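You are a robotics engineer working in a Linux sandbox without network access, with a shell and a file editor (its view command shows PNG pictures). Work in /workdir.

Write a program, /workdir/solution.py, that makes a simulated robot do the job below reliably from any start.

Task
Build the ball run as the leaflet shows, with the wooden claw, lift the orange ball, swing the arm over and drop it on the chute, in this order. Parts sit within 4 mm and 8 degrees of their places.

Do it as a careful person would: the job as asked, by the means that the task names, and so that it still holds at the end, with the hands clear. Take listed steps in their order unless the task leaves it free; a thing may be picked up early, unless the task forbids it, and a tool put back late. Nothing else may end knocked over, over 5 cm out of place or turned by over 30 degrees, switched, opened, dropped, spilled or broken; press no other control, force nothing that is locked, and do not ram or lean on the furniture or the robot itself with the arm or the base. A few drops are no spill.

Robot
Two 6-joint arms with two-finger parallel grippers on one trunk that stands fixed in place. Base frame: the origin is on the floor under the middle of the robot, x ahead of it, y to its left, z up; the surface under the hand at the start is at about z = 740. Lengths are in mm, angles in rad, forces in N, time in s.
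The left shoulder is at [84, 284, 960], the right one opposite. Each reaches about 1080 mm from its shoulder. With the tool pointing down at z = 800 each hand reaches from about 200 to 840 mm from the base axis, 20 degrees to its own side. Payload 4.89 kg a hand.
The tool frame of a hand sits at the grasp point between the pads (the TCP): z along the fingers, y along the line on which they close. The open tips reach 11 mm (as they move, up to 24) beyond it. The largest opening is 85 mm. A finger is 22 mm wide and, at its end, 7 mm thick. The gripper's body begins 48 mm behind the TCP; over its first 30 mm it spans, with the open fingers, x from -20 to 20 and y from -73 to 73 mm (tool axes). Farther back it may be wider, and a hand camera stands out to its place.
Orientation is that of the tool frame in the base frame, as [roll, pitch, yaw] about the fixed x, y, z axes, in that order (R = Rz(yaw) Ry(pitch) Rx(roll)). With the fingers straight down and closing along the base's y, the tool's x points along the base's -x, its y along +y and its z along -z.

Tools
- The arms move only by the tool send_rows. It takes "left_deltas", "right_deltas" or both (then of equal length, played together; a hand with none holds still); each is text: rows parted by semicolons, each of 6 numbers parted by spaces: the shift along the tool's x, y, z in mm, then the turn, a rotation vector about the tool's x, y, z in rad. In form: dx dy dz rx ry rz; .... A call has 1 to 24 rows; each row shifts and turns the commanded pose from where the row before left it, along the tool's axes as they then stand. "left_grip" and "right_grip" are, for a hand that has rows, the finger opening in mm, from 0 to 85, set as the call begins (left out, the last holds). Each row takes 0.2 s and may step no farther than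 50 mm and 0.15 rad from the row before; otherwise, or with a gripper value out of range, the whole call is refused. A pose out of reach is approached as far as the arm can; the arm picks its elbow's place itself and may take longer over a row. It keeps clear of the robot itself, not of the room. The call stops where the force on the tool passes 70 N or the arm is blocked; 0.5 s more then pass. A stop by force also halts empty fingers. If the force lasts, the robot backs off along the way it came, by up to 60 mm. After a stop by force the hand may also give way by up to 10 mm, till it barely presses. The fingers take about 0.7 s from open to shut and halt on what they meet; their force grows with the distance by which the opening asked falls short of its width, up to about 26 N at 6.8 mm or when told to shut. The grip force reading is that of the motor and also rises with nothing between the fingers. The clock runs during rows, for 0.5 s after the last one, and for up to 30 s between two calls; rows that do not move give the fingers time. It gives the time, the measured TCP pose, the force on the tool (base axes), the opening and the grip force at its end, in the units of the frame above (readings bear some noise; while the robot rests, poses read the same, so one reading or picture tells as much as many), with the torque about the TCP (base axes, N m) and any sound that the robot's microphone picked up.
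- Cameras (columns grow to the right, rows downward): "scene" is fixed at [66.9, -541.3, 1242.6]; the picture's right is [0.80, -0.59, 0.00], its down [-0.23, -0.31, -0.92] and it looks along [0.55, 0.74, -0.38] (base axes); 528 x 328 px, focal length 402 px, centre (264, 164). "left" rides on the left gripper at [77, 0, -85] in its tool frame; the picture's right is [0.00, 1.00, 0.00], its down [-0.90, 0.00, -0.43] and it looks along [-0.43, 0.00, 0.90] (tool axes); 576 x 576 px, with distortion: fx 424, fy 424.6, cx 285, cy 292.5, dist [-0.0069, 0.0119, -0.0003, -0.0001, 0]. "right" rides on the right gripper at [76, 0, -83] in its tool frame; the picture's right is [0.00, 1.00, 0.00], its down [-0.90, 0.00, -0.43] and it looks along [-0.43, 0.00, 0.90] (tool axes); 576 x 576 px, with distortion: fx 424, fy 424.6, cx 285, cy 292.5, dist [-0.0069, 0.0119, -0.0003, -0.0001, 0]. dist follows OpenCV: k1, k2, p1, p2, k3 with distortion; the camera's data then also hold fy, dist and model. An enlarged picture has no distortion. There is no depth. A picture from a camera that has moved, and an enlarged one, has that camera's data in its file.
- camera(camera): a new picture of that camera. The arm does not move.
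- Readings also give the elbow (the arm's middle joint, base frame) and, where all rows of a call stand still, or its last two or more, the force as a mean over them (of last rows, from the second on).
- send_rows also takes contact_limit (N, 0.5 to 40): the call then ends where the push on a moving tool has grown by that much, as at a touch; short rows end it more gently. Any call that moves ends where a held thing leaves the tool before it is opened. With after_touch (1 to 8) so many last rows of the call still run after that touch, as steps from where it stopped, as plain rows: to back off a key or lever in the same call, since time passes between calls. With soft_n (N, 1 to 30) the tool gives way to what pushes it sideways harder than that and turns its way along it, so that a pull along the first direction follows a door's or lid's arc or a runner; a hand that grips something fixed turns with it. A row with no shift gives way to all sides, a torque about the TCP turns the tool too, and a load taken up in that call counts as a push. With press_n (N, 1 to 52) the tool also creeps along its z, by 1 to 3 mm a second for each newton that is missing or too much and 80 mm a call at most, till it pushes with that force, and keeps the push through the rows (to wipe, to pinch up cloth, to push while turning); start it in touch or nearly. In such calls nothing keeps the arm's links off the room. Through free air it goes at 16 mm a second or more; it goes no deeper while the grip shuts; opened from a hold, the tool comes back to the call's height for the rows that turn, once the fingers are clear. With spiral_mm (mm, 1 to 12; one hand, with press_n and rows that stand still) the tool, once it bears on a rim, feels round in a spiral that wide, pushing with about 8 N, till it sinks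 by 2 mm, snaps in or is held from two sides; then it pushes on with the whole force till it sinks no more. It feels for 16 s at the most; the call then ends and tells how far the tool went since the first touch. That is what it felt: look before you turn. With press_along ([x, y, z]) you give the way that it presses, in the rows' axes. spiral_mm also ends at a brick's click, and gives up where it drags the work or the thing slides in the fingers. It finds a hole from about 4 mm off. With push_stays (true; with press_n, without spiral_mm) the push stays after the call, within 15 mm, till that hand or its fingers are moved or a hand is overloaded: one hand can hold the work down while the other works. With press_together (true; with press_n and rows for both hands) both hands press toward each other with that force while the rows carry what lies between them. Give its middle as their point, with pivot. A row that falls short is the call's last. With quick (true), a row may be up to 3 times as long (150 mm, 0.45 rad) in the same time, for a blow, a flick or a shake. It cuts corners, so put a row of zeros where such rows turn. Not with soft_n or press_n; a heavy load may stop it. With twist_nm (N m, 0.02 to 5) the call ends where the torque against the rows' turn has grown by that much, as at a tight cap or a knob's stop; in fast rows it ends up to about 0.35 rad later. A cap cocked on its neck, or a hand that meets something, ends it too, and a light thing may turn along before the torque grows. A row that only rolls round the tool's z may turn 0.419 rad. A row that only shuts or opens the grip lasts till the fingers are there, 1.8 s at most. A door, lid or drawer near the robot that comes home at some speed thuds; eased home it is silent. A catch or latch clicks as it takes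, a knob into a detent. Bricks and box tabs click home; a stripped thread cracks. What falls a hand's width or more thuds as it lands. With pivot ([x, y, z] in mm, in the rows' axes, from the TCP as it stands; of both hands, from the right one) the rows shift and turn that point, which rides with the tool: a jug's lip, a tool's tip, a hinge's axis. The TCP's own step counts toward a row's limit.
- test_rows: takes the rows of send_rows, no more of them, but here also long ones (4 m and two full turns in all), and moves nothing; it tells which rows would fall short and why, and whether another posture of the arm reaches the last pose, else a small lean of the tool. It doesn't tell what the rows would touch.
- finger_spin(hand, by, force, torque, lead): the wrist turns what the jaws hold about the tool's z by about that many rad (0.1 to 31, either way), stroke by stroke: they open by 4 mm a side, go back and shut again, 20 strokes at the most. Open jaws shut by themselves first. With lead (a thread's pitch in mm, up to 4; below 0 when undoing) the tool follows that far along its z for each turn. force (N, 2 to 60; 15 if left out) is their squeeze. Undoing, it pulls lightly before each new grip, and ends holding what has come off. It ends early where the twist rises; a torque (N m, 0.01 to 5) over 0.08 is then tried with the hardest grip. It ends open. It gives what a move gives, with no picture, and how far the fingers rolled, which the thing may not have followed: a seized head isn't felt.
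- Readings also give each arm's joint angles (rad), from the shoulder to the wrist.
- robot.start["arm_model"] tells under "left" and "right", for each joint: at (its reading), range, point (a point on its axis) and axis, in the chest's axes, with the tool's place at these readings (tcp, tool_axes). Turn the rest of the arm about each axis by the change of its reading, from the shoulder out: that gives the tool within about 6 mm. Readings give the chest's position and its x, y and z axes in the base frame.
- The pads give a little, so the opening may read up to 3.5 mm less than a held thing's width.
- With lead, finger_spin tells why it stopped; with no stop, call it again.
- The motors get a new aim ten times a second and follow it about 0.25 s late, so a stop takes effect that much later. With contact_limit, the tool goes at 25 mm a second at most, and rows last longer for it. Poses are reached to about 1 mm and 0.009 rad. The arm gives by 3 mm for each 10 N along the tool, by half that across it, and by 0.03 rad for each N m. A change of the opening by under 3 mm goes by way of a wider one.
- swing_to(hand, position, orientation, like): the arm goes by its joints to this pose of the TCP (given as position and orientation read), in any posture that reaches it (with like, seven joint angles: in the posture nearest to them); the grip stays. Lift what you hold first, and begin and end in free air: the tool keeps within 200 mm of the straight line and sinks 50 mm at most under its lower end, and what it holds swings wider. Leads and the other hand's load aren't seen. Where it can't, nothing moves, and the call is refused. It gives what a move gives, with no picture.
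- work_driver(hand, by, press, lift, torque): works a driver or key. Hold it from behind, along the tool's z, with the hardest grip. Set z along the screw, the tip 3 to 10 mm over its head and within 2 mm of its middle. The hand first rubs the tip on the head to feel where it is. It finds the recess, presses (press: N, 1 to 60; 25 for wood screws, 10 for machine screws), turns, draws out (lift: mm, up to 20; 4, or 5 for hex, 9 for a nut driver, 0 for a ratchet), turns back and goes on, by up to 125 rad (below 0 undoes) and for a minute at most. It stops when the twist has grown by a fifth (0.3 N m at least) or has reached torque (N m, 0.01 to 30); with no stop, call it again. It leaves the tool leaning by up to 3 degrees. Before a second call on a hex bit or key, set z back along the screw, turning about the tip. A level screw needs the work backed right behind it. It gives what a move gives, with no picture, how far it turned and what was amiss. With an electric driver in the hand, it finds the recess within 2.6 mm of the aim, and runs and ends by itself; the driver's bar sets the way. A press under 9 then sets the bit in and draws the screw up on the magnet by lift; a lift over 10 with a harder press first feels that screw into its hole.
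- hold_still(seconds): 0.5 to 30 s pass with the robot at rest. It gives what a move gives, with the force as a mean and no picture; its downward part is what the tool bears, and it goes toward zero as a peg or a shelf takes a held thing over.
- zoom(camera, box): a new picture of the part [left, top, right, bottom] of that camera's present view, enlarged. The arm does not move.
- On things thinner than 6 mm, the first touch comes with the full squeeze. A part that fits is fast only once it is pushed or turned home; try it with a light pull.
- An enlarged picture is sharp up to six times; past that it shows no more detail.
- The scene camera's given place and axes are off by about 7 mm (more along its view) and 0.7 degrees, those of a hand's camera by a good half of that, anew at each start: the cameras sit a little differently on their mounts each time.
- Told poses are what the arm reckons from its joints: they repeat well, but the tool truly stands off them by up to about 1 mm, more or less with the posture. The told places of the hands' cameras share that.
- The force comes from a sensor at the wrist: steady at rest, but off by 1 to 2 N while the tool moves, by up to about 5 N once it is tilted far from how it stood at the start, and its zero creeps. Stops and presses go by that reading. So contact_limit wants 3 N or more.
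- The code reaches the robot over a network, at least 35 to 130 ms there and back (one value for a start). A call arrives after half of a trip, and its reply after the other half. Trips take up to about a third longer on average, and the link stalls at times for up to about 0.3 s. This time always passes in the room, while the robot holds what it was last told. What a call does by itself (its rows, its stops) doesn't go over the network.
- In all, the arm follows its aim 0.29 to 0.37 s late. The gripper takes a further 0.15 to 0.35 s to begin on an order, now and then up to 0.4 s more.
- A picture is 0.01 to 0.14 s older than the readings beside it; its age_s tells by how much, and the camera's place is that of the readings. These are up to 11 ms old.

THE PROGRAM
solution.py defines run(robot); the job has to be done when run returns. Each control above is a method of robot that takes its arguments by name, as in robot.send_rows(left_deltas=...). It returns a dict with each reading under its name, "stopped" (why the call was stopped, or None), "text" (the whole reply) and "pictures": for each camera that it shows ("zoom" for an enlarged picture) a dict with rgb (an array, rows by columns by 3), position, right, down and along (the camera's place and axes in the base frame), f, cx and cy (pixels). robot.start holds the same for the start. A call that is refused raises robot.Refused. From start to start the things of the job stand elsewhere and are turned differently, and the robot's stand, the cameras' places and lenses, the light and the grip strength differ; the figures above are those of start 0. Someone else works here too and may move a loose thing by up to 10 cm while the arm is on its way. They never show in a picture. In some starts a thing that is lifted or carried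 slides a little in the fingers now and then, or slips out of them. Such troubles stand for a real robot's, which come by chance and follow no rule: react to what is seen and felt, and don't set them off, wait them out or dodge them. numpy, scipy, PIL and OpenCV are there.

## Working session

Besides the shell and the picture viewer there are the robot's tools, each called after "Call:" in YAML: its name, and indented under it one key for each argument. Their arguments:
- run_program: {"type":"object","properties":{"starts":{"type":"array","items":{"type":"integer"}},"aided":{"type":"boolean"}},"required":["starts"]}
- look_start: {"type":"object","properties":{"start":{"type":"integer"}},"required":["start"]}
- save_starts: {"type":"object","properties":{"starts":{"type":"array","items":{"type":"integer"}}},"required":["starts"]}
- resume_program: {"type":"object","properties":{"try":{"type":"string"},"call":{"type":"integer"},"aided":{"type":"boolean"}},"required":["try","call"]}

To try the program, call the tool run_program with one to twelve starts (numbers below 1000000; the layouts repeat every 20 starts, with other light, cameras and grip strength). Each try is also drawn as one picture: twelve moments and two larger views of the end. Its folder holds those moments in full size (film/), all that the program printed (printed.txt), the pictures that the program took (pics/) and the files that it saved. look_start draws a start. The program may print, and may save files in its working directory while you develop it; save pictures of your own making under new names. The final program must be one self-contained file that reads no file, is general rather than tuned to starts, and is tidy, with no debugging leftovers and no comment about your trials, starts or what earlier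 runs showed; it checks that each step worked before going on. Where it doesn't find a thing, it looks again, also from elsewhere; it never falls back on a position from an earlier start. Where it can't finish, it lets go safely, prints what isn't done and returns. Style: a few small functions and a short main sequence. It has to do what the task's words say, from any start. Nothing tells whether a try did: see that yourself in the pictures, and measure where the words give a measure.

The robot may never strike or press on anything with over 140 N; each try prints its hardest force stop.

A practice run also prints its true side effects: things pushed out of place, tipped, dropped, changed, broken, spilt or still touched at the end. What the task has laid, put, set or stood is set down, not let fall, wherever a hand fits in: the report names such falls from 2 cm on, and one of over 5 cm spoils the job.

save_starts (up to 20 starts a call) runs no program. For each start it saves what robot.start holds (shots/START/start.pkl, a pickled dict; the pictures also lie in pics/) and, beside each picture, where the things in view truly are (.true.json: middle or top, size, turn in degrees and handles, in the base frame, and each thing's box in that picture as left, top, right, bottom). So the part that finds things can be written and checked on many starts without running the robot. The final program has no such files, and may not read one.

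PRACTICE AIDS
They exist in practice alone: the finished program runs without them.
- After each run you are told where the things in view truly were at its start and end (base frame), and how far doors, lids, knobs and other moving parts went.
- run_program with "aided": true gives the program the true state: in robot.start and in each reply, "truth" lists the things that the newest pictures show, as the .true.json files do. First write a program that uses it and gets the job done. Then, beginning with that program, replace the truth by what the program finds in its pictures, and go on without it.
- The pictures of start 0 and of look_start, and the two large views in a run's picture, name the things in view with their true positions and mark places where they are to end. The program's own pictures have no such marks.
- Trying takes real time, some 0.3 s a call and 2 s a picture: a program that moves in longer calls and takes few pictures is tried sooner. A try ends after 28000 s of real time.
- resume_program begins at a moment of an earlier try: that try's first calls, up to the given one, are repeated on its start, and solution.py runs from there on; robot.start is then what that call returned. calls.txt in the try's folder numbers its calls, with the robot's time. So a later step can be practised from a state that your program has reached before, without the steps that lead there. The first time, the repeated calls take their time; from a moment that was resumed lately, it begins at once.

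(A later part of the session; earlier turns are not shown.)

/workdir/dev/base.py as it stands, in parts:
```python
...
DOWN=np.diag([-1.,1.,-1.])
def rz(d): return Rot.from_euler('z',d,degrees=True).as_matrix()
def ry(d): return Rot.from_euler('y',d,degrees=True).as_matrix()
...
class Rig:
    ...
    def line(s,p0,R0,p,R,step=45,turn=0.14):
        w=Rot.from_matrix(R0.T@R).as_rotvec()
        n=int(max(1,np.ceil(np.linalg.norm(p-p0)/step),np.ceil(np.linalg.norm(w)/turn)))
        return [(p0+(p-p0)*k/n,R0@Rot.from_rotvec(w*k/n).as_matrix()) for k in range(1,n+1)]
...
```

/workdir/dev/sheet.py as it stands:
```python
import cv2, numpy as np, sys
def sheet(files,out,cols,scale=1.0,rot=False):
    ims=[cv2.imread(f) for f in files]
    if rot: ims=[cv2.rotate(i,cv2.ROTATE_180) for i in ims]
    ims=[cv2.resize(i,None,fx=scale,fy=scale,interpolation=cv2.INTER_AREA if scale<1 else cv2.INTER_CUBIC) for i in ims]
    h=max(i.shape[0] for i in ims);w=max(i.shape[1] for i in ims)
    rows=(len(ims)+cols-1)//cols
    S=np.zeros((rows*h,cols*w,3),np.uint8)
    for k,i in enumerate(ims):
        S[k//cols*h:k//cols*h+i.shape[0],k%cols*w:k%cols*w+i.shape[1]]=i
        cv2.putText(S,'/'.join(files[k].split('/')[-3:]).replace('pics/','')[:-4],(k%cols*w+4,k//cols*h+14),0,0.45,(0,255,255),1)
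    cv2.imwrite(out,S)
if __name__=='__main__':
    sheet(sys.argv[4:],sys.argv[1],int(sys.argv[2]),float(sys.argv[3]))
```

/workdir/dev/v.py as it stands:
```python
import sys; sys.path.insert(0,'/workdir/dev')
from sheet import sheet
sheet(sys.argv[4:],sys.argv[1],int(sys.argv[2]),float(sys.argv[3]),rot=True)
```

View /tmp/a.png

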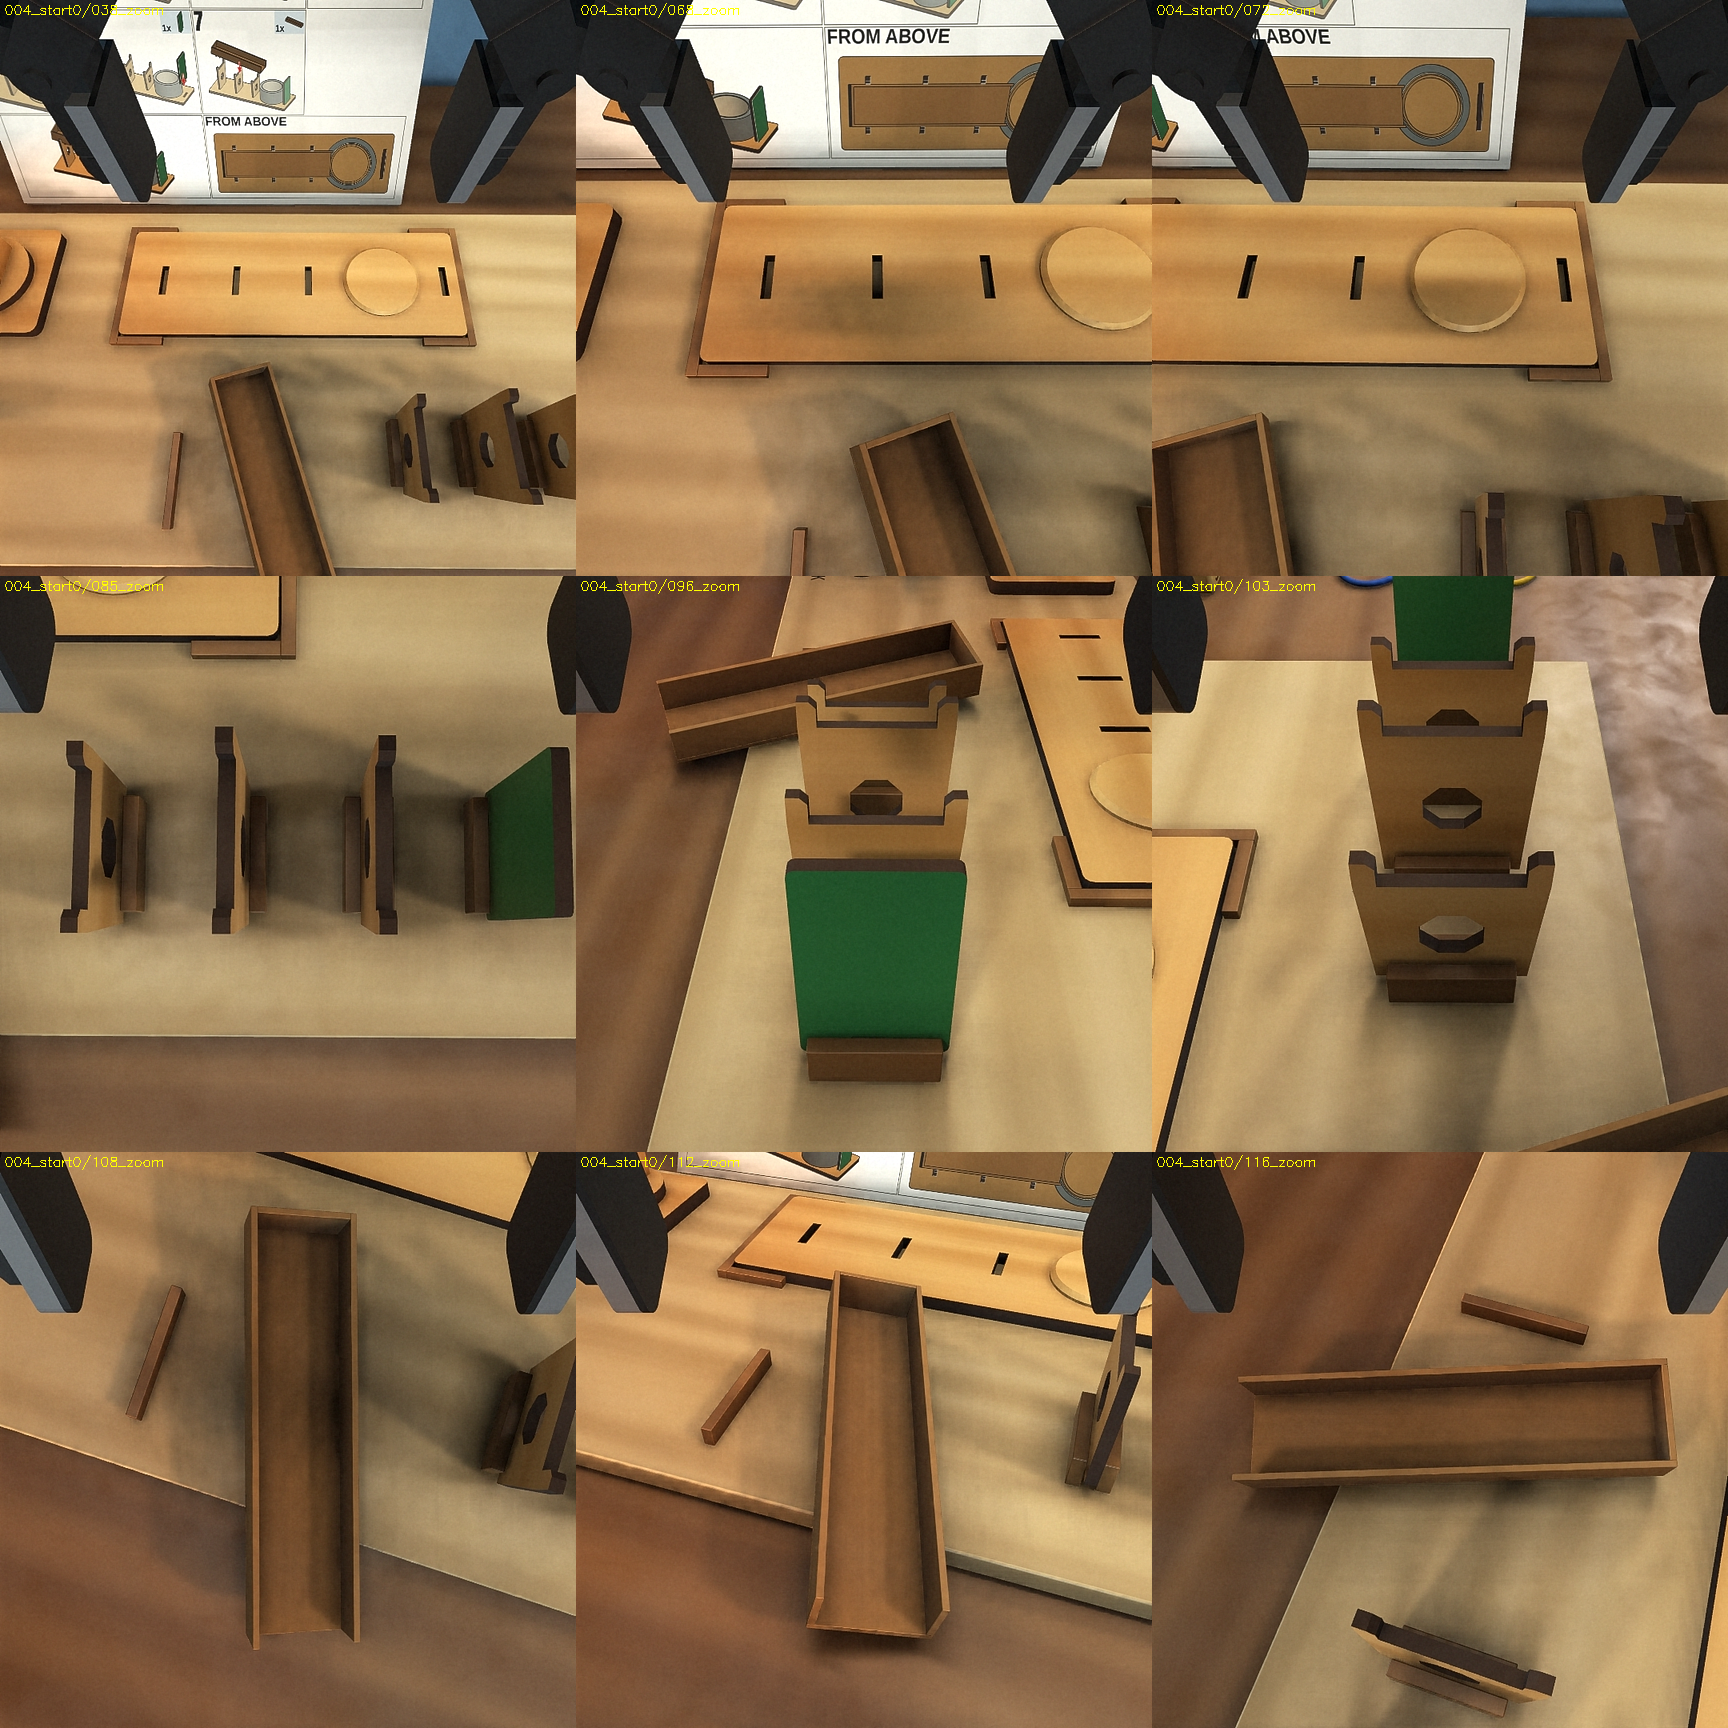

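```bash
cd /workdir; cat > dev/geo.py <<'E'
import numpy as np, cv2, json
from scipy.spatial.transform import Rotation as Rot
from scipy.optimize import least_squares
from scipy.ndimage import map_coordinates, gaussian_filter
np.set_printoptions(precision=2,suppress=True,linewidth=170)
def load(p):
    d=json.load(open(p+'.json')); d['rgb']=cv2.imread(p+'.png')[:,:,::-1].copy()
    d['R']=Rot.from_matrix(np.c_[d['right'],d['down'],d['along']]).as_matrix(); d['p']=np.array(d['position'])
    d['g']=gaussian_filter(d['rgb'].astype(float).mean(2),0.6); d['name']=p
    return d
def camof(v,c):
    return v['p']+v['R']@c[:3], v['R']@Rot.from_rotvec(c[3:6]/1000).as_matrix(), v['f']*(1+c[6]/1000)
def proj(v,P,c=np.zeros(7)):
    p,R,f=camof(v,c); q=(np.asarray(P,float)-p)@R
    return q[...,:2]/q[...,2:]*f+[v['cx'],v['cy']]
def ray(v,uv,c):
    p,R,f=camof(v,c); d=R@np.r_[(np.array(uv)-[v['cx'],v['cy']])/f,1]; return p,d/np.linalg.norm(d)
def onplane(v,uv,c,n,d0):
    p,d=ray(v,uv,c); n=np.array(n,float); return p+d*(d0-n@p)/(n@d)
def tri(obs):
    A=np.zeros((3,3));b=np.zeros(3)
    for v,uv,c in obs:
        p,d=ray(v,uv,c);M=np.eye(3)-np.outer(d,d);A+=M;b+=M@p
    X=np.linalg.solve(A,b); return X,[np.round(proj(v,X,c)-uv,1) for v,uv,c in obs]
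def seg(a,b,n,pol=0,m=0.12):
    a=np.array(a,float);b=np.array(b,float);t=np.linspace(m,1-m,n)[:,None]
    return np.c_[a+(b-a)*t,np.tile((b-a)/np.linalg.norm(b-a),(n,1)),np.full(n,pol)]
def search(v,E,c,r):
    uv=proj(v,E[:,:3],c);t=proj(v,E[:,:3]+E[:,3:6]*.5,c)-uv;t/=np.linalg.norm(t,axis=1)[:,None];n=np.c_[-t[:,1],t[:,0]]
    s=np.arange(-r-1,r+1.01,.25)
    prof=0
    for o in (-1,0,1):
        X=uv[:,None]+n[:,None]*s[None,:,None]+t[:,None]*o
        prof=prof+map_coordinates(v['g'],[X[...,1],X[...,0]],order=1,mode='nearest')/3
    g=prof[:,8:]-prof[:,:-8]; s=s[4:-4]
    g=np.where(E[:,6:7]==0,abs(g),g*E[:,6:7])
    k=g.argmax(1);w=g.max(1)
    ok=(w>8)&(uv>3).all(1)&(uv<572).all(1)&(k>0)&(k<len(s)-1)
    nn=(uv-[v['cx'],v['cy']])/v['f']; ok&=~((nn[:,1]>0.17)&(abs(nn[:,0])>0.28))
    return uv+n*s[k][:,None],n,ok
def draw(v,P,c,out=None,sc=2,col=(0,255,255)):
    im=cv2.resize(v['rgb'][:,:,::-1],None,fx=sc,fy=sc,interpolation=cv2.INTER_CUBIC)
    for u in proj(v,P,c): cv2.circle(im,tuple(np.round(((u+.5)*sc-.5)*16).astype(int).tolist()),14,col,-1,cv2.LINE_AA,4)
    im=cv2.rotate(im,cv2.ROTATE_180)
    if out: cv2.imwrite(out,im)
    return im
def ortho(v,c,o,ex,ey,xr,yr,sc,grid=10):
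    xs=np.arange(xr[0],xr[1],1/sc);ys=np.arange(yr[1],yr[0],-1/sc)
    P=np.array(o,float)+xs[None,:,None]*np.array(ex,float)+ys[:,None,None]*np.array(ey,float)
    uv=proj(v,P,c).astype(np.float32)
    im=cv2.remap(v['rgb'][:,:,::-1],uv[...,0],uv[...,1],cv2.INTER_CUBIC)
    im=(255*(im/255.)**0.7).astype(np.uint8)
    o=im.copy()
    for x in range(int(np.ceil(xr[0]/grid))*grid,xr[1],grid):
        u=int(round((x-xr[0])*sc));cv2.line(o,(u,0),(u,9999),(255,255,0),1)
    for y in range(int(np.ceil(yr[0]/grid))*grid,yr[1],grid):
        u=int(round((yr[1]-y)*sc));cv2.line(o,(0,u),(9999,u),(255,255,0),1)
    im=cv2.addWeighted(im,.75,o,.25,0)
    for x in range(int(np.ceil(xr[0]/grid))*grid,xr[1],grid): cv2.putText(im,str(x),(int((x-xr[0])*sc)-8,10),0,.35,(0,255,255))
    for y in range(int(np.ceil(yr[0]/grid))*grid,yr[1],grid): cv2.putText(im,str(y),(0,int((yr[1]-y)*sc)+4),0,.35,(0,255,255))
    return im
E
cat > dev/m1.py <<'E'
from geo import *
D='/workdir/runs/004_start0/pics/'
V=[load(D+'%03d_zoom'%k) for k in (38,42,46,50,53,57,61,64,68,72,77,80)]
def model(x):
    E=[]
    def rect(cx,cy,a,b,pol,na,nb):
        c=[(cx-a,cy-b,0),(cx+a,cy-b,0),(cx+a,cy+b,0),(cx-a,cy+b,0)]
        return [seg(c[i],c[(i+1)%4],(na,nb)[i%2],pol,(.12,.35)[i%2] if pol>0 else .1) for i in range(4)]
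    for i in range(4): E+=rect(0,x[4+i],x[8]/2,x[9]/2,1,10,3)
    E=np.vstack(E);R=Rot.from_euler('z',x[3]/1000).as_matrix()
    E[:,:3]=E[:,:3]@R.T+x[:3];E[:,3:6]=E[:,3:6]@R.T
    return E
x=np.r_[735,-10,763,0,125,55,-15,-145,31,7.,np.zeros(7)]
for v in V[:2]:
    for u in [(411,295),(339,295),(267,295),(132,294)]: print(onplane(V[0],u,np.zeros(7),(0,0,1),763))
    break
for r in (8,8,5,3,2,2):
    M=[search(v,model(x),x[10:],r) for v in V]
    def res(x,split=False):
        E=model(x); o=[((proj(v,E[:,:3],x[10:])-q)*n).sum(1)[ok] for v,(q,n,ok) in zip(V,M)]
        return o if split else np.r_[np.concatenate(o),(x[4]-125)*10]
    s=least_squares(res,x,loss='soft_l1',f_scale=.5);x=s.x
    print(r,x,np.std(s.fun))
print([ (len(o),round(o.std(),2)) for o in res(x,True)])
for v,(q,n,ok),o in zip(V,M,res(x,True)):
    d=np.linalg.lstsq(n[ok],o,rcond=None)[0];print(d,np.std(o-n[ok]@d).round(2))
np.save('/tmp/cR.npy',x[10:])
c=x[10:]
a=ortho(V[8],c,(735,-10,x[2]),(0,-1,0),(1,0,0),(-180,30),(-70,70),4);b=ortho(V[9],c,(735,-10,x[2]),(0,-1,0),(1,0,0),(-30,180),(-70,70),4)
v=load(D+'103_zoom');d=ortho(v,c,(580,-97,0),(-1,0,0),(0,0,1),(-45,45),(745,860),6)
e=ortho(v,c,(580,-152,0),(-1,0,0),(0,0,1),(-45,45),(745,860),6)
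f=ortho(load(D+'096_zoom'),c,(580,-268,0),(1,0,0),(0,0,1),(-50,50),(745,860),6)
cv2.imwrite('/tmp/a.png',np.vstack([np.hstack([a,b]),np.hstack([d,e,f])]))
E
cd dev; python3 m1.py
```

```text
[739.1 109.8 763. ]
[739.08  41.55 763.  ]
[739.05 -26.73 763.  ]
[ 737.95 -154.7   763.  ]
8 [ 734.57   -9.91  763.17   -0.35  125.     55.18  -14.79 -145.7    30.59    6.51   -0.62   -3.6   -11.2     0.28    6.87   -3.99    2.24] 2.422976559623351
8 [ 734.54   -9.7   763.36   -1.    125.     55.04  -14.93 -145.77   30.66    6.56   -0.63   -3.59  -10.95    0.27    7.34   -3.69   -0.08] 0.269847286459558
5 [ 734.53   -9.68  763.3    -0.79  125.     55.04  -14.94 -145.8    30.65    6.57   -0.59   -3.66  -10.98    0.15    7.2    -3.79    0.05] 0.26438887059688576
3 [ 734.52   -9.69  763.32   -0.73  125.     55.04  -14.94 -145.79   30.65    6.56   -0.59   -3.67  -10.98    0.11    7.22   -3.81    0.09] 0.26491724921553716
2 [ 734.52   -9.68  763.31   -0.69  125.     55.04  -14.94 -145.81   30.64    6.56   -0.6    -3.66  -10.95    0.15    7.23   -3.83   -0.05] 0.26514507035011126
2 [ 734.52   -9.68  763.31   -0.71  125.     55.04  -14.94 -145.81   30.64    6.56   -0.58   -3.65  -10.92    0.19    7.19   -3.84   -0.1 ] 0.26472654912121685
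[(104, np.float64(0.26)), (104, np.float64(0.36)), (104, np.float64(0.38)), (104, np.float64(0.16)), (104, np.float64(0.27)), (104, np.float64(0.11)), (104, np.float64(0.1)), (104, np.float64(0.25)), (78, np.float64(0.26)), (78, np.float64(0.2)), (78, np.float64(0.26)), (78, np.float64(0.36))]
[-0.05 -0.09] 0.25
[-0.3   0.11] 0.24
[0.37 0.11] 0.2
[ 0.04 -0.09] 0.15
[-0.02  0.1 ] 0.25
[0.   0.01] 0.11
[-0.02 -0.08] 0.09
[0.18 0.01] 0.23
[0.17 0.12] 0.21
[-0.03 -0.16] 0.18
[ 0.1  -0.07] 0.25
[-0.31 -0.  ] 0.23
```

View /tmp/a.png

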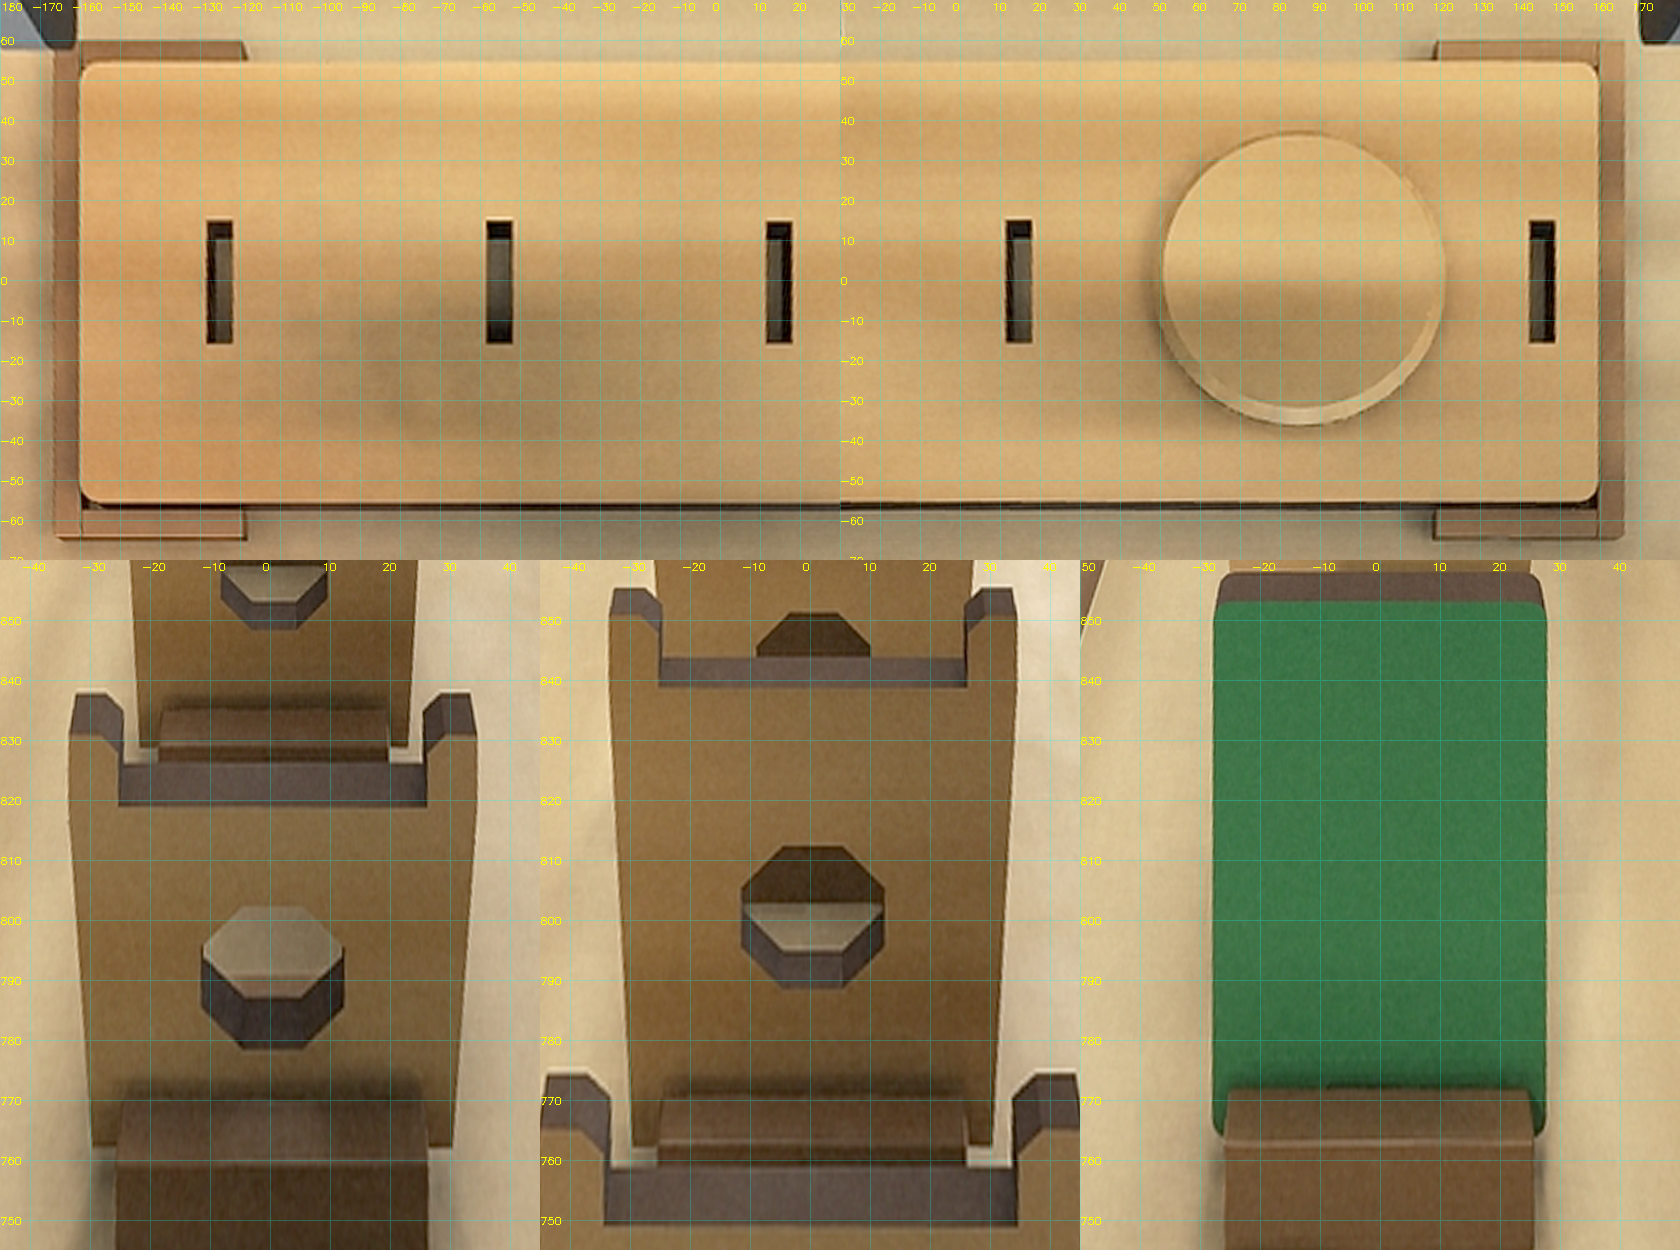

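```bash
cd /workdir/dev; cat > m2.py <<'E'
from geo import *
D='/workdir/runs/004_start0/pics/'
z=np.zeros(7)
def org(s):
    t={x['name']:x for x in json.load(open(f'../shots/{s}/pics/000_scene.true.json'))['things']}
    return np.array(t['arm boom']['pivot'])*[1,1,0]
ims=[ortho(load(f'../shots/{s}/pics/000_scene'),z,org(s)+[0,0,1050],(0,-1,0),(1,0,0),(-450,750),(0,330),.7,50) for s in (8,11,2,5)]
V=[load(D+'%03d_zoom'%k) for k in (139,152,156,159,163,166,169,173,176,179)]
cv2.imwrite('/tmp/a.png',np.vstack([np.hstack(ims[:2]),np.hstack(ims[2:])]))
E
python3 m2.py; cd ..;P=runs/004_start0/pics; ls $P | tail -20 | tr '\n' ' '; python3 dev/v.py /tmp/b.png 4 0.75 $P/135_zoom.png $P/139_zoom.png $P/163_zoom.png $P/166_zoom.png $P/169_zoom.png $P/173_zoom.png $P/176_zoom.png $P/179_zoom.png
```

```text
148_zoom.json 148_zoom.png 152_zoom.json 152_zoom.png 156_zoom.json 156_zoom.png 159_zoom.json 159_zoom.png 163_zoom.json 163_zoom.png 166_zoom.json 166_zoom.png 169_zoom.json 169_zoom.png 173_zoom.json 173_zoom.png 176_zoom.json 176_zoom.png 179_zoom.json 179_zoom.png 
```

View /tmp/a.png

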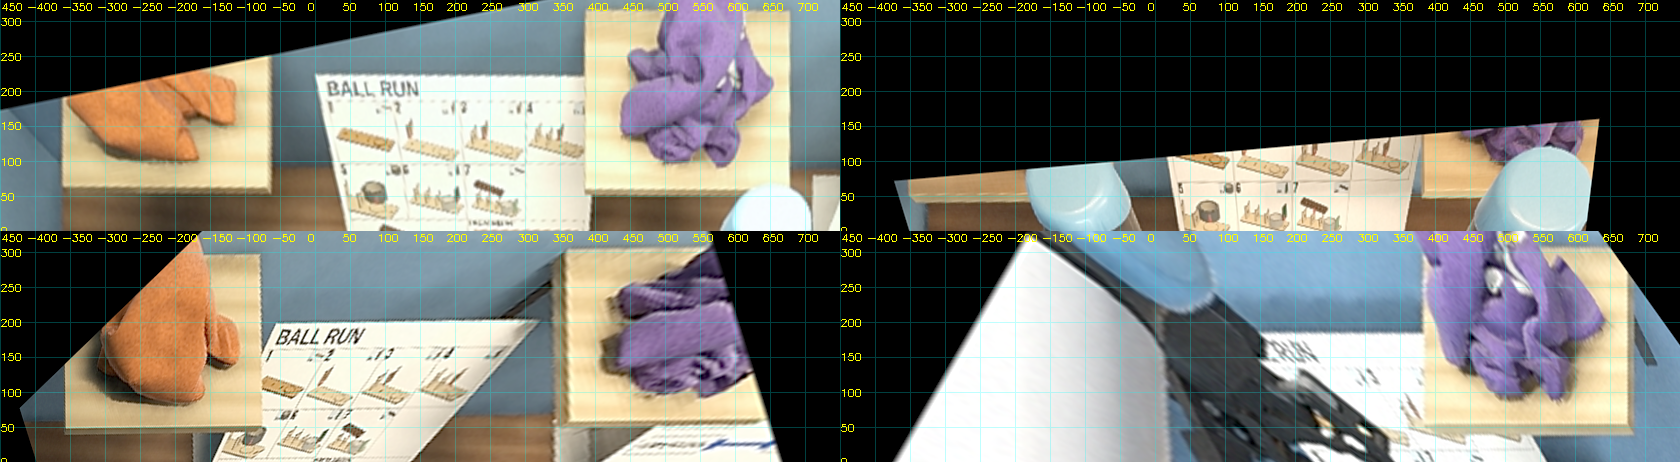

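View /tmp/b.png

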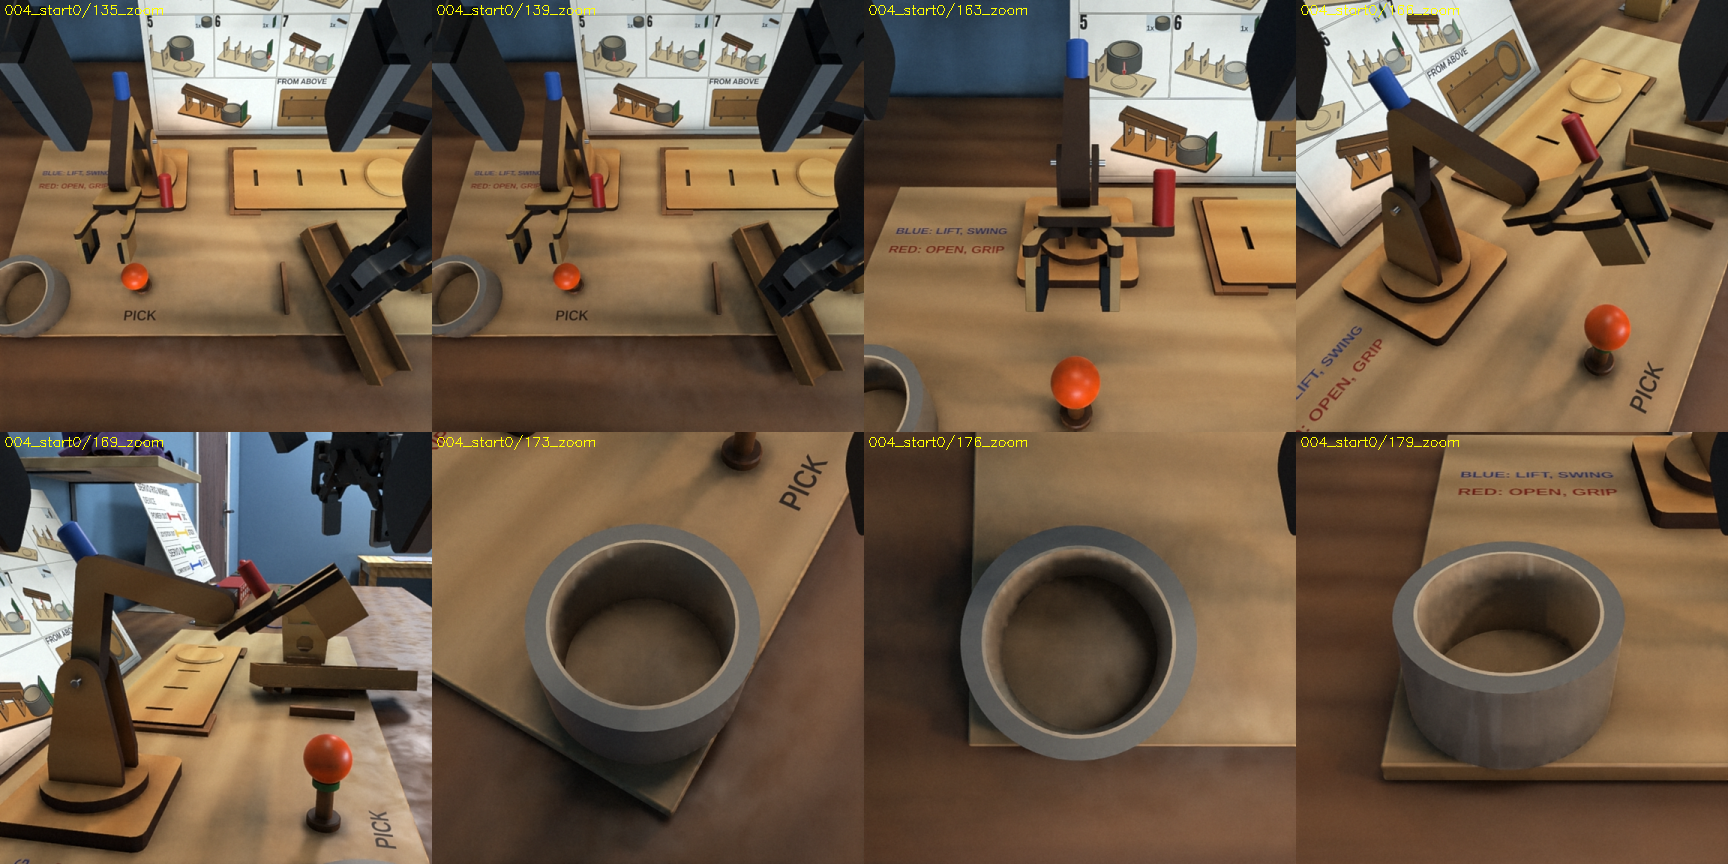

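```bash
cd /workdir
cat > dev/kin.py <<'E'
import numpy as np,pickle
from scipy.spatial.transform import Rotation as Rot
from scipy.optimize import least_squares
from base import rz,ry,rx,DOWN
AM=pickle.load(open('/workdir/shots/0/start.pkl','rb'))['arm_model']
J=[0,1,3,4,5,6]
def fk(h,q):
    m=AM[h];R=np.eye(3);t=np.array([0,0,960.]);pts=[]
    for j,a in zip(J,q):
        p=np.array(m['point'][j]);pts.append(R@p+t)
        Q=Rot.from_rotvec(np.array(m['axis'][j])*(a-m['at'][j])).as_matrix()
        t=t+R@(p-Q@p);R=R@Q
    return R@m['tcp']+t,R@np.array(m['tool_axes']).T,pts
def ik(h,p,R,q0=None):
    m=AM[h];q0=np.array(m['at'])[J] if q0 is None else q0
    lo,hi=np.array(m['range'])[J].T.copy();lo[-1]=-7;hi[-1]=7
    def f(q):
        a,b,_=fk(h,q);return np.r_[a-p,200*Rot.from_matrix(b@R.T).as_rotvec()]
    s=least_squares(f,q0,bounds=(lo,hi));return s.x,np.linalg.norm(s.fun)
def clear(h,q,O):
    p,R,pts=fk(h,q);w=p-R[:,2]*242
    chain=[(pts[2],pts[3],50),(pts[3]+(pts[3]-pts[4])*.2,pts[4],50),(pts[4],w,48),(w-R[:,2]*20,p-R[:,2]*90,45)]
    d=1e9
    for a,b,r in chain:
        P=a+(b-a)*np.linspace(0,1,12)[:,None]-O
        for lo,hi in [((55,-675,1030),(320,-385,1050)),((55,70,1030),(320,360,1050)),((85,-650,1050),(320,-420,1170)),((85,100,1050),(320,340,1150))]:
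            d=min(d,np.linalg.norm(P-np.clip(P,lo,hi),axis=1).min()-r)
    return d
OS=[(685,80),(685,280),(735,280),(835,80),(835,280),(885,130),(885,280)]
def check(name,h,p,R):
    o=[]
    for O in OS:
        O=np.array([*O,0.]);q,e=ik(h,O+p,R);o.append('%s el%.2f w%.1f,%.1f c%d'%('ok' if e<.1 else 'X%d'%e,q[2],q[4],q[5],clear(h,q,O)))
    print(name,h,' | '.join(o))
if __name__=='__main__':
    print(OS)
    for l in (20,25):
        check('tall%d'%l,'right',[0,-165,870],ry(-l)@DOWN)
        check('back%d'%l,'right',[0,-436,830],ry(-l)@DOWN)
    check('rack','right',[-155,-545,830],ry(-25)@DOWN)
    check('roll near','right',[-43,-375,810],rz(90)@DOWN)
    check('roll side','right',[0,-418,810],ry(-20)@DOWN)
    for l in (0,15): check('chute%d'%l,'right',[0,-270,880],rz(90)@ry(-l)@DOWN)
    for l in (0,15): check('chuteR%d'%l,'right',[0,-270,880],rz(-90)@ry(l)@DOWN)
    for h in ('left','right'):
      for l in (0,20,35):
        check('blue up l%d'%l,h,[4,0,950],ry(-l)@DOWN)
      for l in (0,20,35):
        check('red end l%d'%l,h,[52,-111,925],ry(-l)@DOWN)
E
cd dev; python3 kin.py
```

```text
[(685, 80), (685, 280), (735, 280), (835, 80), (835, 280), (885, 130), (885, 280)]
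tall20 right ok el1.70 w1.7,0.3 c132 | ok el1.25 w1.8,0.6 c87 | ok el1.09 w1.8,0.5 c93 | ok el1.22 w1.7,0.3 c143 | ok el0.63 w1.7,0.5 c104 | ok el0.89 w1.7,0.3 c136 | ok el0.03 w1.7,0.5 c108
back20 right ok el2.01 w1.5,-0.1 c75 | ok el1.83 w1.6,0.2 c75 | ok el1.69 w1.6,0.2 c75 | ok el1.52 w1.5,-0.1 c75 | ok el1.35 w1.6,0.2 c75 | ok el1.31 w1.6,-0.0 c75 | ok el1.15 w1.6,0.2 c75
tall25 right ok el1.76 w1.7,0.3 c146 | ok el1.31 w1.8,0.6 c101 | ok el1.15 w1.8,0.5 c107 | ok el1.29 w1.7,0.3 c158 | ok el0.74 w1.8,0.5 c118 | ok el0.98 w1.7,0.3 c150 | ok el0.39 w1.8,0.4 c122
back25 right ok el2.06 w1.5,-0.1 c89 | ok el1.88 w1.7,0.2 c89 | ok el1.74 w1.7,0.2 c89 | ok el1.59 w1.5,-0.1 c89 | ok el1.42 w1.6,0.2 c89 | ok el1.38 w1.6,-0.0 c89 | ok el1.23 w1.6,0.2 c89
rack right ok el2.50 w1.4,-0.5 c229 | ok el2.42 w1.6,0.1 c229 | ok el2.29 w1.6,0.0 c229 | ok el2.08 w1.4,-0.3 c229 | ok el2.02 w1.6,0.0 c229 | ok el1.94 w1.5,-0.2 c229 | ok el1.87 w1.6,0.0 c229
roll near right ok el1.86 w1.6,-1.6 c50 | ok el1.63 w1.6,-1.3 c50 | ok el1.48 w1.6,-1.3 c50 | ok el1.35 w1.6,-1.6 c50 | ok el1.10 w1.6,-1.3 c50 | ok el1.10 w1.6,-1.5 c50 | ok el0.86 w1.6,-1.3 c50
roll side right ok el2.01 w1.5,-0.1 c81 | ok el1.81 w1.7,0.2 c81 | ok el1.67 w1.7,0.2 c81 | ok el1.52 w1.5,-0.1 c81 | ok el1.33 w1.6,0.2 c81 | ok el1.31 w1.6,-0.0 c81 | ok el1.13 w1.6,0.2 c81
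chute0 right ok el1.58 w1.6,-1.4 c82 | ok el1.23 w1.6,-1.1 c60 | ok el1.05 w1.6,-1.2 c63 | ok el1.01 w1.6,-1.4 c82 | ok el0.49 w1.6,-1.2 c69 | ok el0.62 w1.6,-1.4 c82 | X12 el0.03 w1.6,-1.2 c82
chute15 right ok el1.65 w1.3,-1.5 c41 | ok el1.38 w1.3,-1.2 c41 | ok el1.21 w1.3,-1.2 c41 | ok el1.09 w1.3,-1.5 c41 | ok el0.74 w1.3,-1.3 c41 | ok el0.77 w1.3,-1.5 c41 | ok el0.32 w1.3,-1.3 c41
chuteR0 right ok el1.58 w1.6,1.7 c82 | ok el1.23 w1.6,2.0 c60 | ok el1.05 w1.6,2.0 c63 | ok el1.01 w1.6,1.7 c82 | ok el0.49 w1.6,1.9 c69 | ok el0.62 w1.6,1.7 c82 | X12 el0.03 w1.6,1.9 c82
chuteR15 right ok el1.65 w1.3,1.6 c41 | ok el1.38 w1.3,1.9 c41 | ok el1.21 w1.3,1.9 c41 | ok el1.09 w1.3,1.6 c41 | ok el0.74 w1.3,1.9 c41 | ok el0.77 w1.3,1.7 c41 | ok el0.32 w1.3,1.8 c41
blue up l0 left ok el1.32 w1.6,0.3 c41 | ok el1.57 w1.6,0.0 c41 | ok el1.40 w1.6,0.0 c41 | ok el0.65 w1.6,0.3 c41 | ok el0.99 w1.6,0.0 c41 | ok el0.38 w1.6,0.2 c41 | ok el0.71 w1.6,0.0 c41
blue up l20 left ok el1.61 w1.7,0.3 c62 | ok el1.86 w1.6,0.0 c62 | ok el1.71 w1.6,0.0 c62 | ok el1.11 w1.7,0.3 c62 | ok el1.38 w1.6,0.0 c62 | ok el0.99 w1.6,0.2 c62 | ok el1.18 w1.6,0.0 c62
blue up l35 left ok el1.78 w1.8,0.3 c79 | ok el2.03 w1.6,0.0 c79 | ok el1.89 w1.6,0.0 c79 | ok el1.33 w1.7,0.3 c79 | ok el1.58 w1.6,0.0 c79 | ok el1.23 w1.7,0.2 c79 | ok el1.41 w1.6,0.0 c79
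red end l0 left ok el0.92 w1.6,0.4 c21 | ok el1.33 w1.6,0.2 c66 | ok el1.13 w1.6,0.2 c68 | X24 el0.03 w1.6,0.4 c59 | ok el0.59 w1.6,0.1 c71 | X38 el0.03 w1.5,0.3 c90 | X7 el0.03 w1.6,0.1 c81
red end l20 left ok el1.27 w1.7,0.4 c74 | ok el1.63 w1.6,0.2 c115 | ok el1.47 w1.6,0.2 c117 | ok el0.59 w1.7,0.4 c85 | ok el1.09 w1.6,0.1 c120 | ok el0.39 w1.7,0.3 c96 | ok el0.85 w1.6,0.1 c122
red end l35 left ok el1.44 w1.9,0.4 c94 | ok el1.80 w1.7,0.2 c142 | ok el1.66 w1.7,0.2 c144 | ok el0.90 w1.8,0.3 c108 | ok el1.32 w1.7,0.1 c146 | ok el0.79 w1.8,0.3 c121 | ok el1.11 w1.7,0.1 c146
blue up l0 right ok el0.93 w1.6,0.5 c41 | X28 el0.03 w1.6,0.7 c68 | X48 el0.03 w1.5,0.7 c87 | X19 el0.03 w1.6,0.4 c58 | X93 el0.03 w1.5,0.6 c132 | X60 el0.03 w1.5,0.4 c97 | X118 el0.03 w1.5,0.6 c158
blue up l20 right ok el1.26 w1.8,0.5 c62 | ok el0.35 w1.8,0.7 c62 | X11 el0.03 w1.8,0.7 c73 | ok el0.65 w1.7,0.4 c62 | X56 el0.03 w1.7,0.6 c119 | X17 el0.03 w1.7,0.5 c79 | X82 el0.03 w1.7,0.5 c146
blue up l35 right ok el1.43 w1.9,0.5 c79 | ok el0.70 w2.0,0.7 c79 | ok el0.44 w2.0,0.7 c79 | ok el0.94 w1.8,0.4 c79 | X32 el0.03 w1.9,0.5 c112 | ok el0.43 w1.9,0.4 c79 | X59 el0.03 w1.8,0.5 c139
red end l0 right ok el1.08 w1.6,0.3 c101 | ok el0.17 w1.6,0.6 c81 | X21 el0.03 w1.6,0.5 c75 | X8 el0.03 w1.6,0.3 c111 | X70 el0.03 w1.5,0.5 c84 | X48 el0.03 w1.5,0.3 c109 | X96 el0.03 w1.5,0.5 c106
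red end l20 right ok el1.41 w1.7,0.4 c116 | ok el0.83 w1.8,0.6 c91 | ok el0.57 w1.8,0.6 c94 | ok el0.81 w1.7,0.3 c126 | X28 el0.03 w1.7,0.5 c99 | X1 el0.03 w1.7,0.3 c121 | X55 el0.03 w1.7,0.4 c116
red end l35 right ok el1.58 w1.8,0.4 c136 | ok el1.04 w1.9,0.6 c106 | ok el0.86 w1.9,0.5 c110 | ok el1.07 w1.8,0.3 c146 | X0 el0.03 w1.9,0.5 c118 | ok el0.67 w1.8,0.3 c143 | X29 el0.03 w1.8,0.4 c131
```

```bash
cd /workdir; cat > dev/base.py <<'E'
import numpy as np, cv2, pickle
from scipy.spatial.transform import Rotation as Rot
np.set_printoptions(precision=3,suppress=True,linewidth=200)
DOWN=np.diag([-1.,1.,-1.])
def rz(d): return Rot.from_euler('z',d,degrees=True).as_matrix()
def ry(d): return Rot.from_euler('y',d,degrees=True).as_matrix()
def rx(d): return Rot.from_euler('x',d,degrees=True).as_matrix()
class Rig:
    def __init__(s,robot):
        s.robot=robot; s.last=robot.start; s.cmd={h:s.pose(h) for h in ('left','right')}
    def pose(s,h):
        return np.array(s.last[h+'_position'],float), Rot.from_euler('xyz',s.last[h+'_orientation']).as_matrix()
    def rows(s,p0,R0,way):
        out=[]
        for p,R in way:
            out.append(' '.join('%.5f'%v for v in np.r_[R0.T@(p-p0),Rot.from_matrix(R0.T@R).as_rotvec()]))
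            p0,R0=p,R
        return '; '.join(out)
    def line(s,p0,R0,p,R,step=45,turn=0.14):
        w=Rot.from_matrix(R0.T@R).as_rotvec()
        n=int(max(1,np.ceil(np.linalg.norm(p-p0)/step),np.ceil(np.linalg.norm(w)/turn)))
        return [(p0+(p-p0)*k/n,R0@Rot.from_rotvec(w*k/n).as_matrix()) for k in range(1,n+1)]
    def follow(s,h,way,grip=None,say=True,**kw):
        p,R=way[-1]
        while way:
            a={h+'_deltas':s.rows(*s.cmd[h],way[:24])}; s.cmd[h]=way[:24][-1]; way=way[24:]
            if grip is not None: a[h+'_grip']=grip
            s.last=s.robot.send_rows(**a,**kw)
            if s.last['stopped'] or 'press_n' in kw or 'soft_n' in kw: s.cmd[h]=s.pose(h)
            if s.last['stopped']: break
        q,Q=s.pose(h)
        ex={k:v for k,v in s.last.items() if not k.startswith(('left','right','chest')) and k not in('text','time','truth','pictures','stopped')}
        if say or s.last['stopped']: print(h[0],s.last['time'],np.round(q,1),'err',np.round(q-p,1),np.round(1000*Rot.from_matrix(Q@R.T).as_rotvec()),'F',s.last[h+'_contact_force'],'op',s.last[h+'_opening'],s.last[h+'_grasp_force'],s.last['stopped'] or '',ex or '')
        return s.last
    def move(s,h,p=None,R=None,grip=None,step=45,turn=0.14,wait=0,**kw):
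        p0,R0=s.cmd[h]
        p=p0 if p is None else np.array(p,float); R=R0 if R is None else R
        return s.follow(h,s.line(p0,R0,p,R,step,turn)+[(p,R)]*wait,grip,**kw)
    def cam(s,h,eye,at,up=(0,0,1)):
        a=np.array(at,float)-eye;a/=np.linalg.norm(a)
        d=np.array(up,float);d-=a*(d@a);d/=np.linalg.norm(d)
        r=np.cross(d,a)
        C=np.c_[r,d,a]; T=np.c_[[0,1,0],[-.9026,0,-.4305],[-.4305,0,.9026]]
        R=Rot.from_matrix(C@T.T).as_matrix()
        return s.move(h,np.array(eye)-R@[77,0,-85],R,wait=3,say=False)
    def snap(s,h,at=None,size=100):
        if at is None: return s.robot.zoom(camera=h,box=[0,0,576,576])
        p,R=s.pose(h);q=np.c_[[0,1,0],[-.9026,0,-.4305],[-.4305,0,.9026]].T@(R.T@(at-p)-[77,0,-85])
        u=q[:2]/q[2]*424+[285,292];r=min(size/2/q[2]*424,288);u=np.clip(u,r,576-r)
        return s.robot.zoom(camera=h,box=[int(u[0]-r),int(u[1]-r),int(u[0]+r),int(u[1]+r)])
    def truth(s,*names):
        for t in s.last.get('truth',[]):
            if any(n in t['name'] for n in names): print('   TRUE',t['name'],*[t[k] for k in ('centre','yaw','tilt','foot_top_z','now','handles') if k in t])
E
cat > dev/e3.py <<'E'
def run(robot):
    g=Rig(robot); O=np.array([735,280,0.]); C=O+[0,-290,763]
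    g.move('right',O+[-260,-600,1050],ry(-22)@DOWN,say=False)
    for yaw,pitch,dist in [(0,0,400),(0,-20,330),(-45,0,420),(-90,0,440),(50,-10,360)]:
        R=rz(yaw)@ry(pitch)@DOWN
        g.move('left',C-R@np.array([-.4305,0,.9026])*dist-R@[77,0,-85],R,wait=3,say=False); g.snap('left')
    g.move('left',O+[-250,-100,1100],DOWN,say=False)
    g.cam('left',O+[-330,30,1000],O+[-100,-300,830])
    R=ry(-22)@DOWN
    for k,(name,y0,top,y1) in enumerate([('tall',-435,839,-165),('middle',-490,829,-235),('short',-380,819,-305),('backstop',-545,852,-436)]):
        z=top-8
        g.move('right',O+[-155,y0,900],R,grip=30,say=False)
        g.move('right',O+[-155,y0,z],R,step=20)
        g.move('right',grip=0,wait=3)
        g.truth(name); g.snap('right')
        g.move('right',O+[-155,y0,z+115],R,step=20); g.snap('left',O+[-155,y0,z+90],150)
        g.truth(name)
        g.move('right',O+[0,y1,z+115],R,step=30,say=False)
        g.move('right',O+[0,y1+[0,1,-1.5,0][k],z+13],R,step=20,wait=2); g.truth(name); g.snap('right'); g.snap('left',O+[0,y1,800],130)
        g.move('right',O+[0,y1+[0,1,-1.5,0][k],z-2],R,step=2,contact_limit=4); g.truth(name)
        if k==1:
            r=g.move('right',wait=3,press_n=8,spiral_mm=3,press_along=list(R.T@[0,0,-1])); print(r['text'][-400:])
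        if k==2:
            p,_=g.pose('right')
            for dy in (0,1,2,3):
                g.move('right',g.cmd['right'][0]+[0,1,0],step=.3,press_n=3,press_along=list(R.T@[0,0,-1]))
        g.truth(name)
        g.move('right',grip=25,wait=3)
        g.move('right',O+[0,y1,920],R,step=25); g.truth(name)
E
cat dev/base.py dev/e3.py > solution.py
```

```text
(no output)
```

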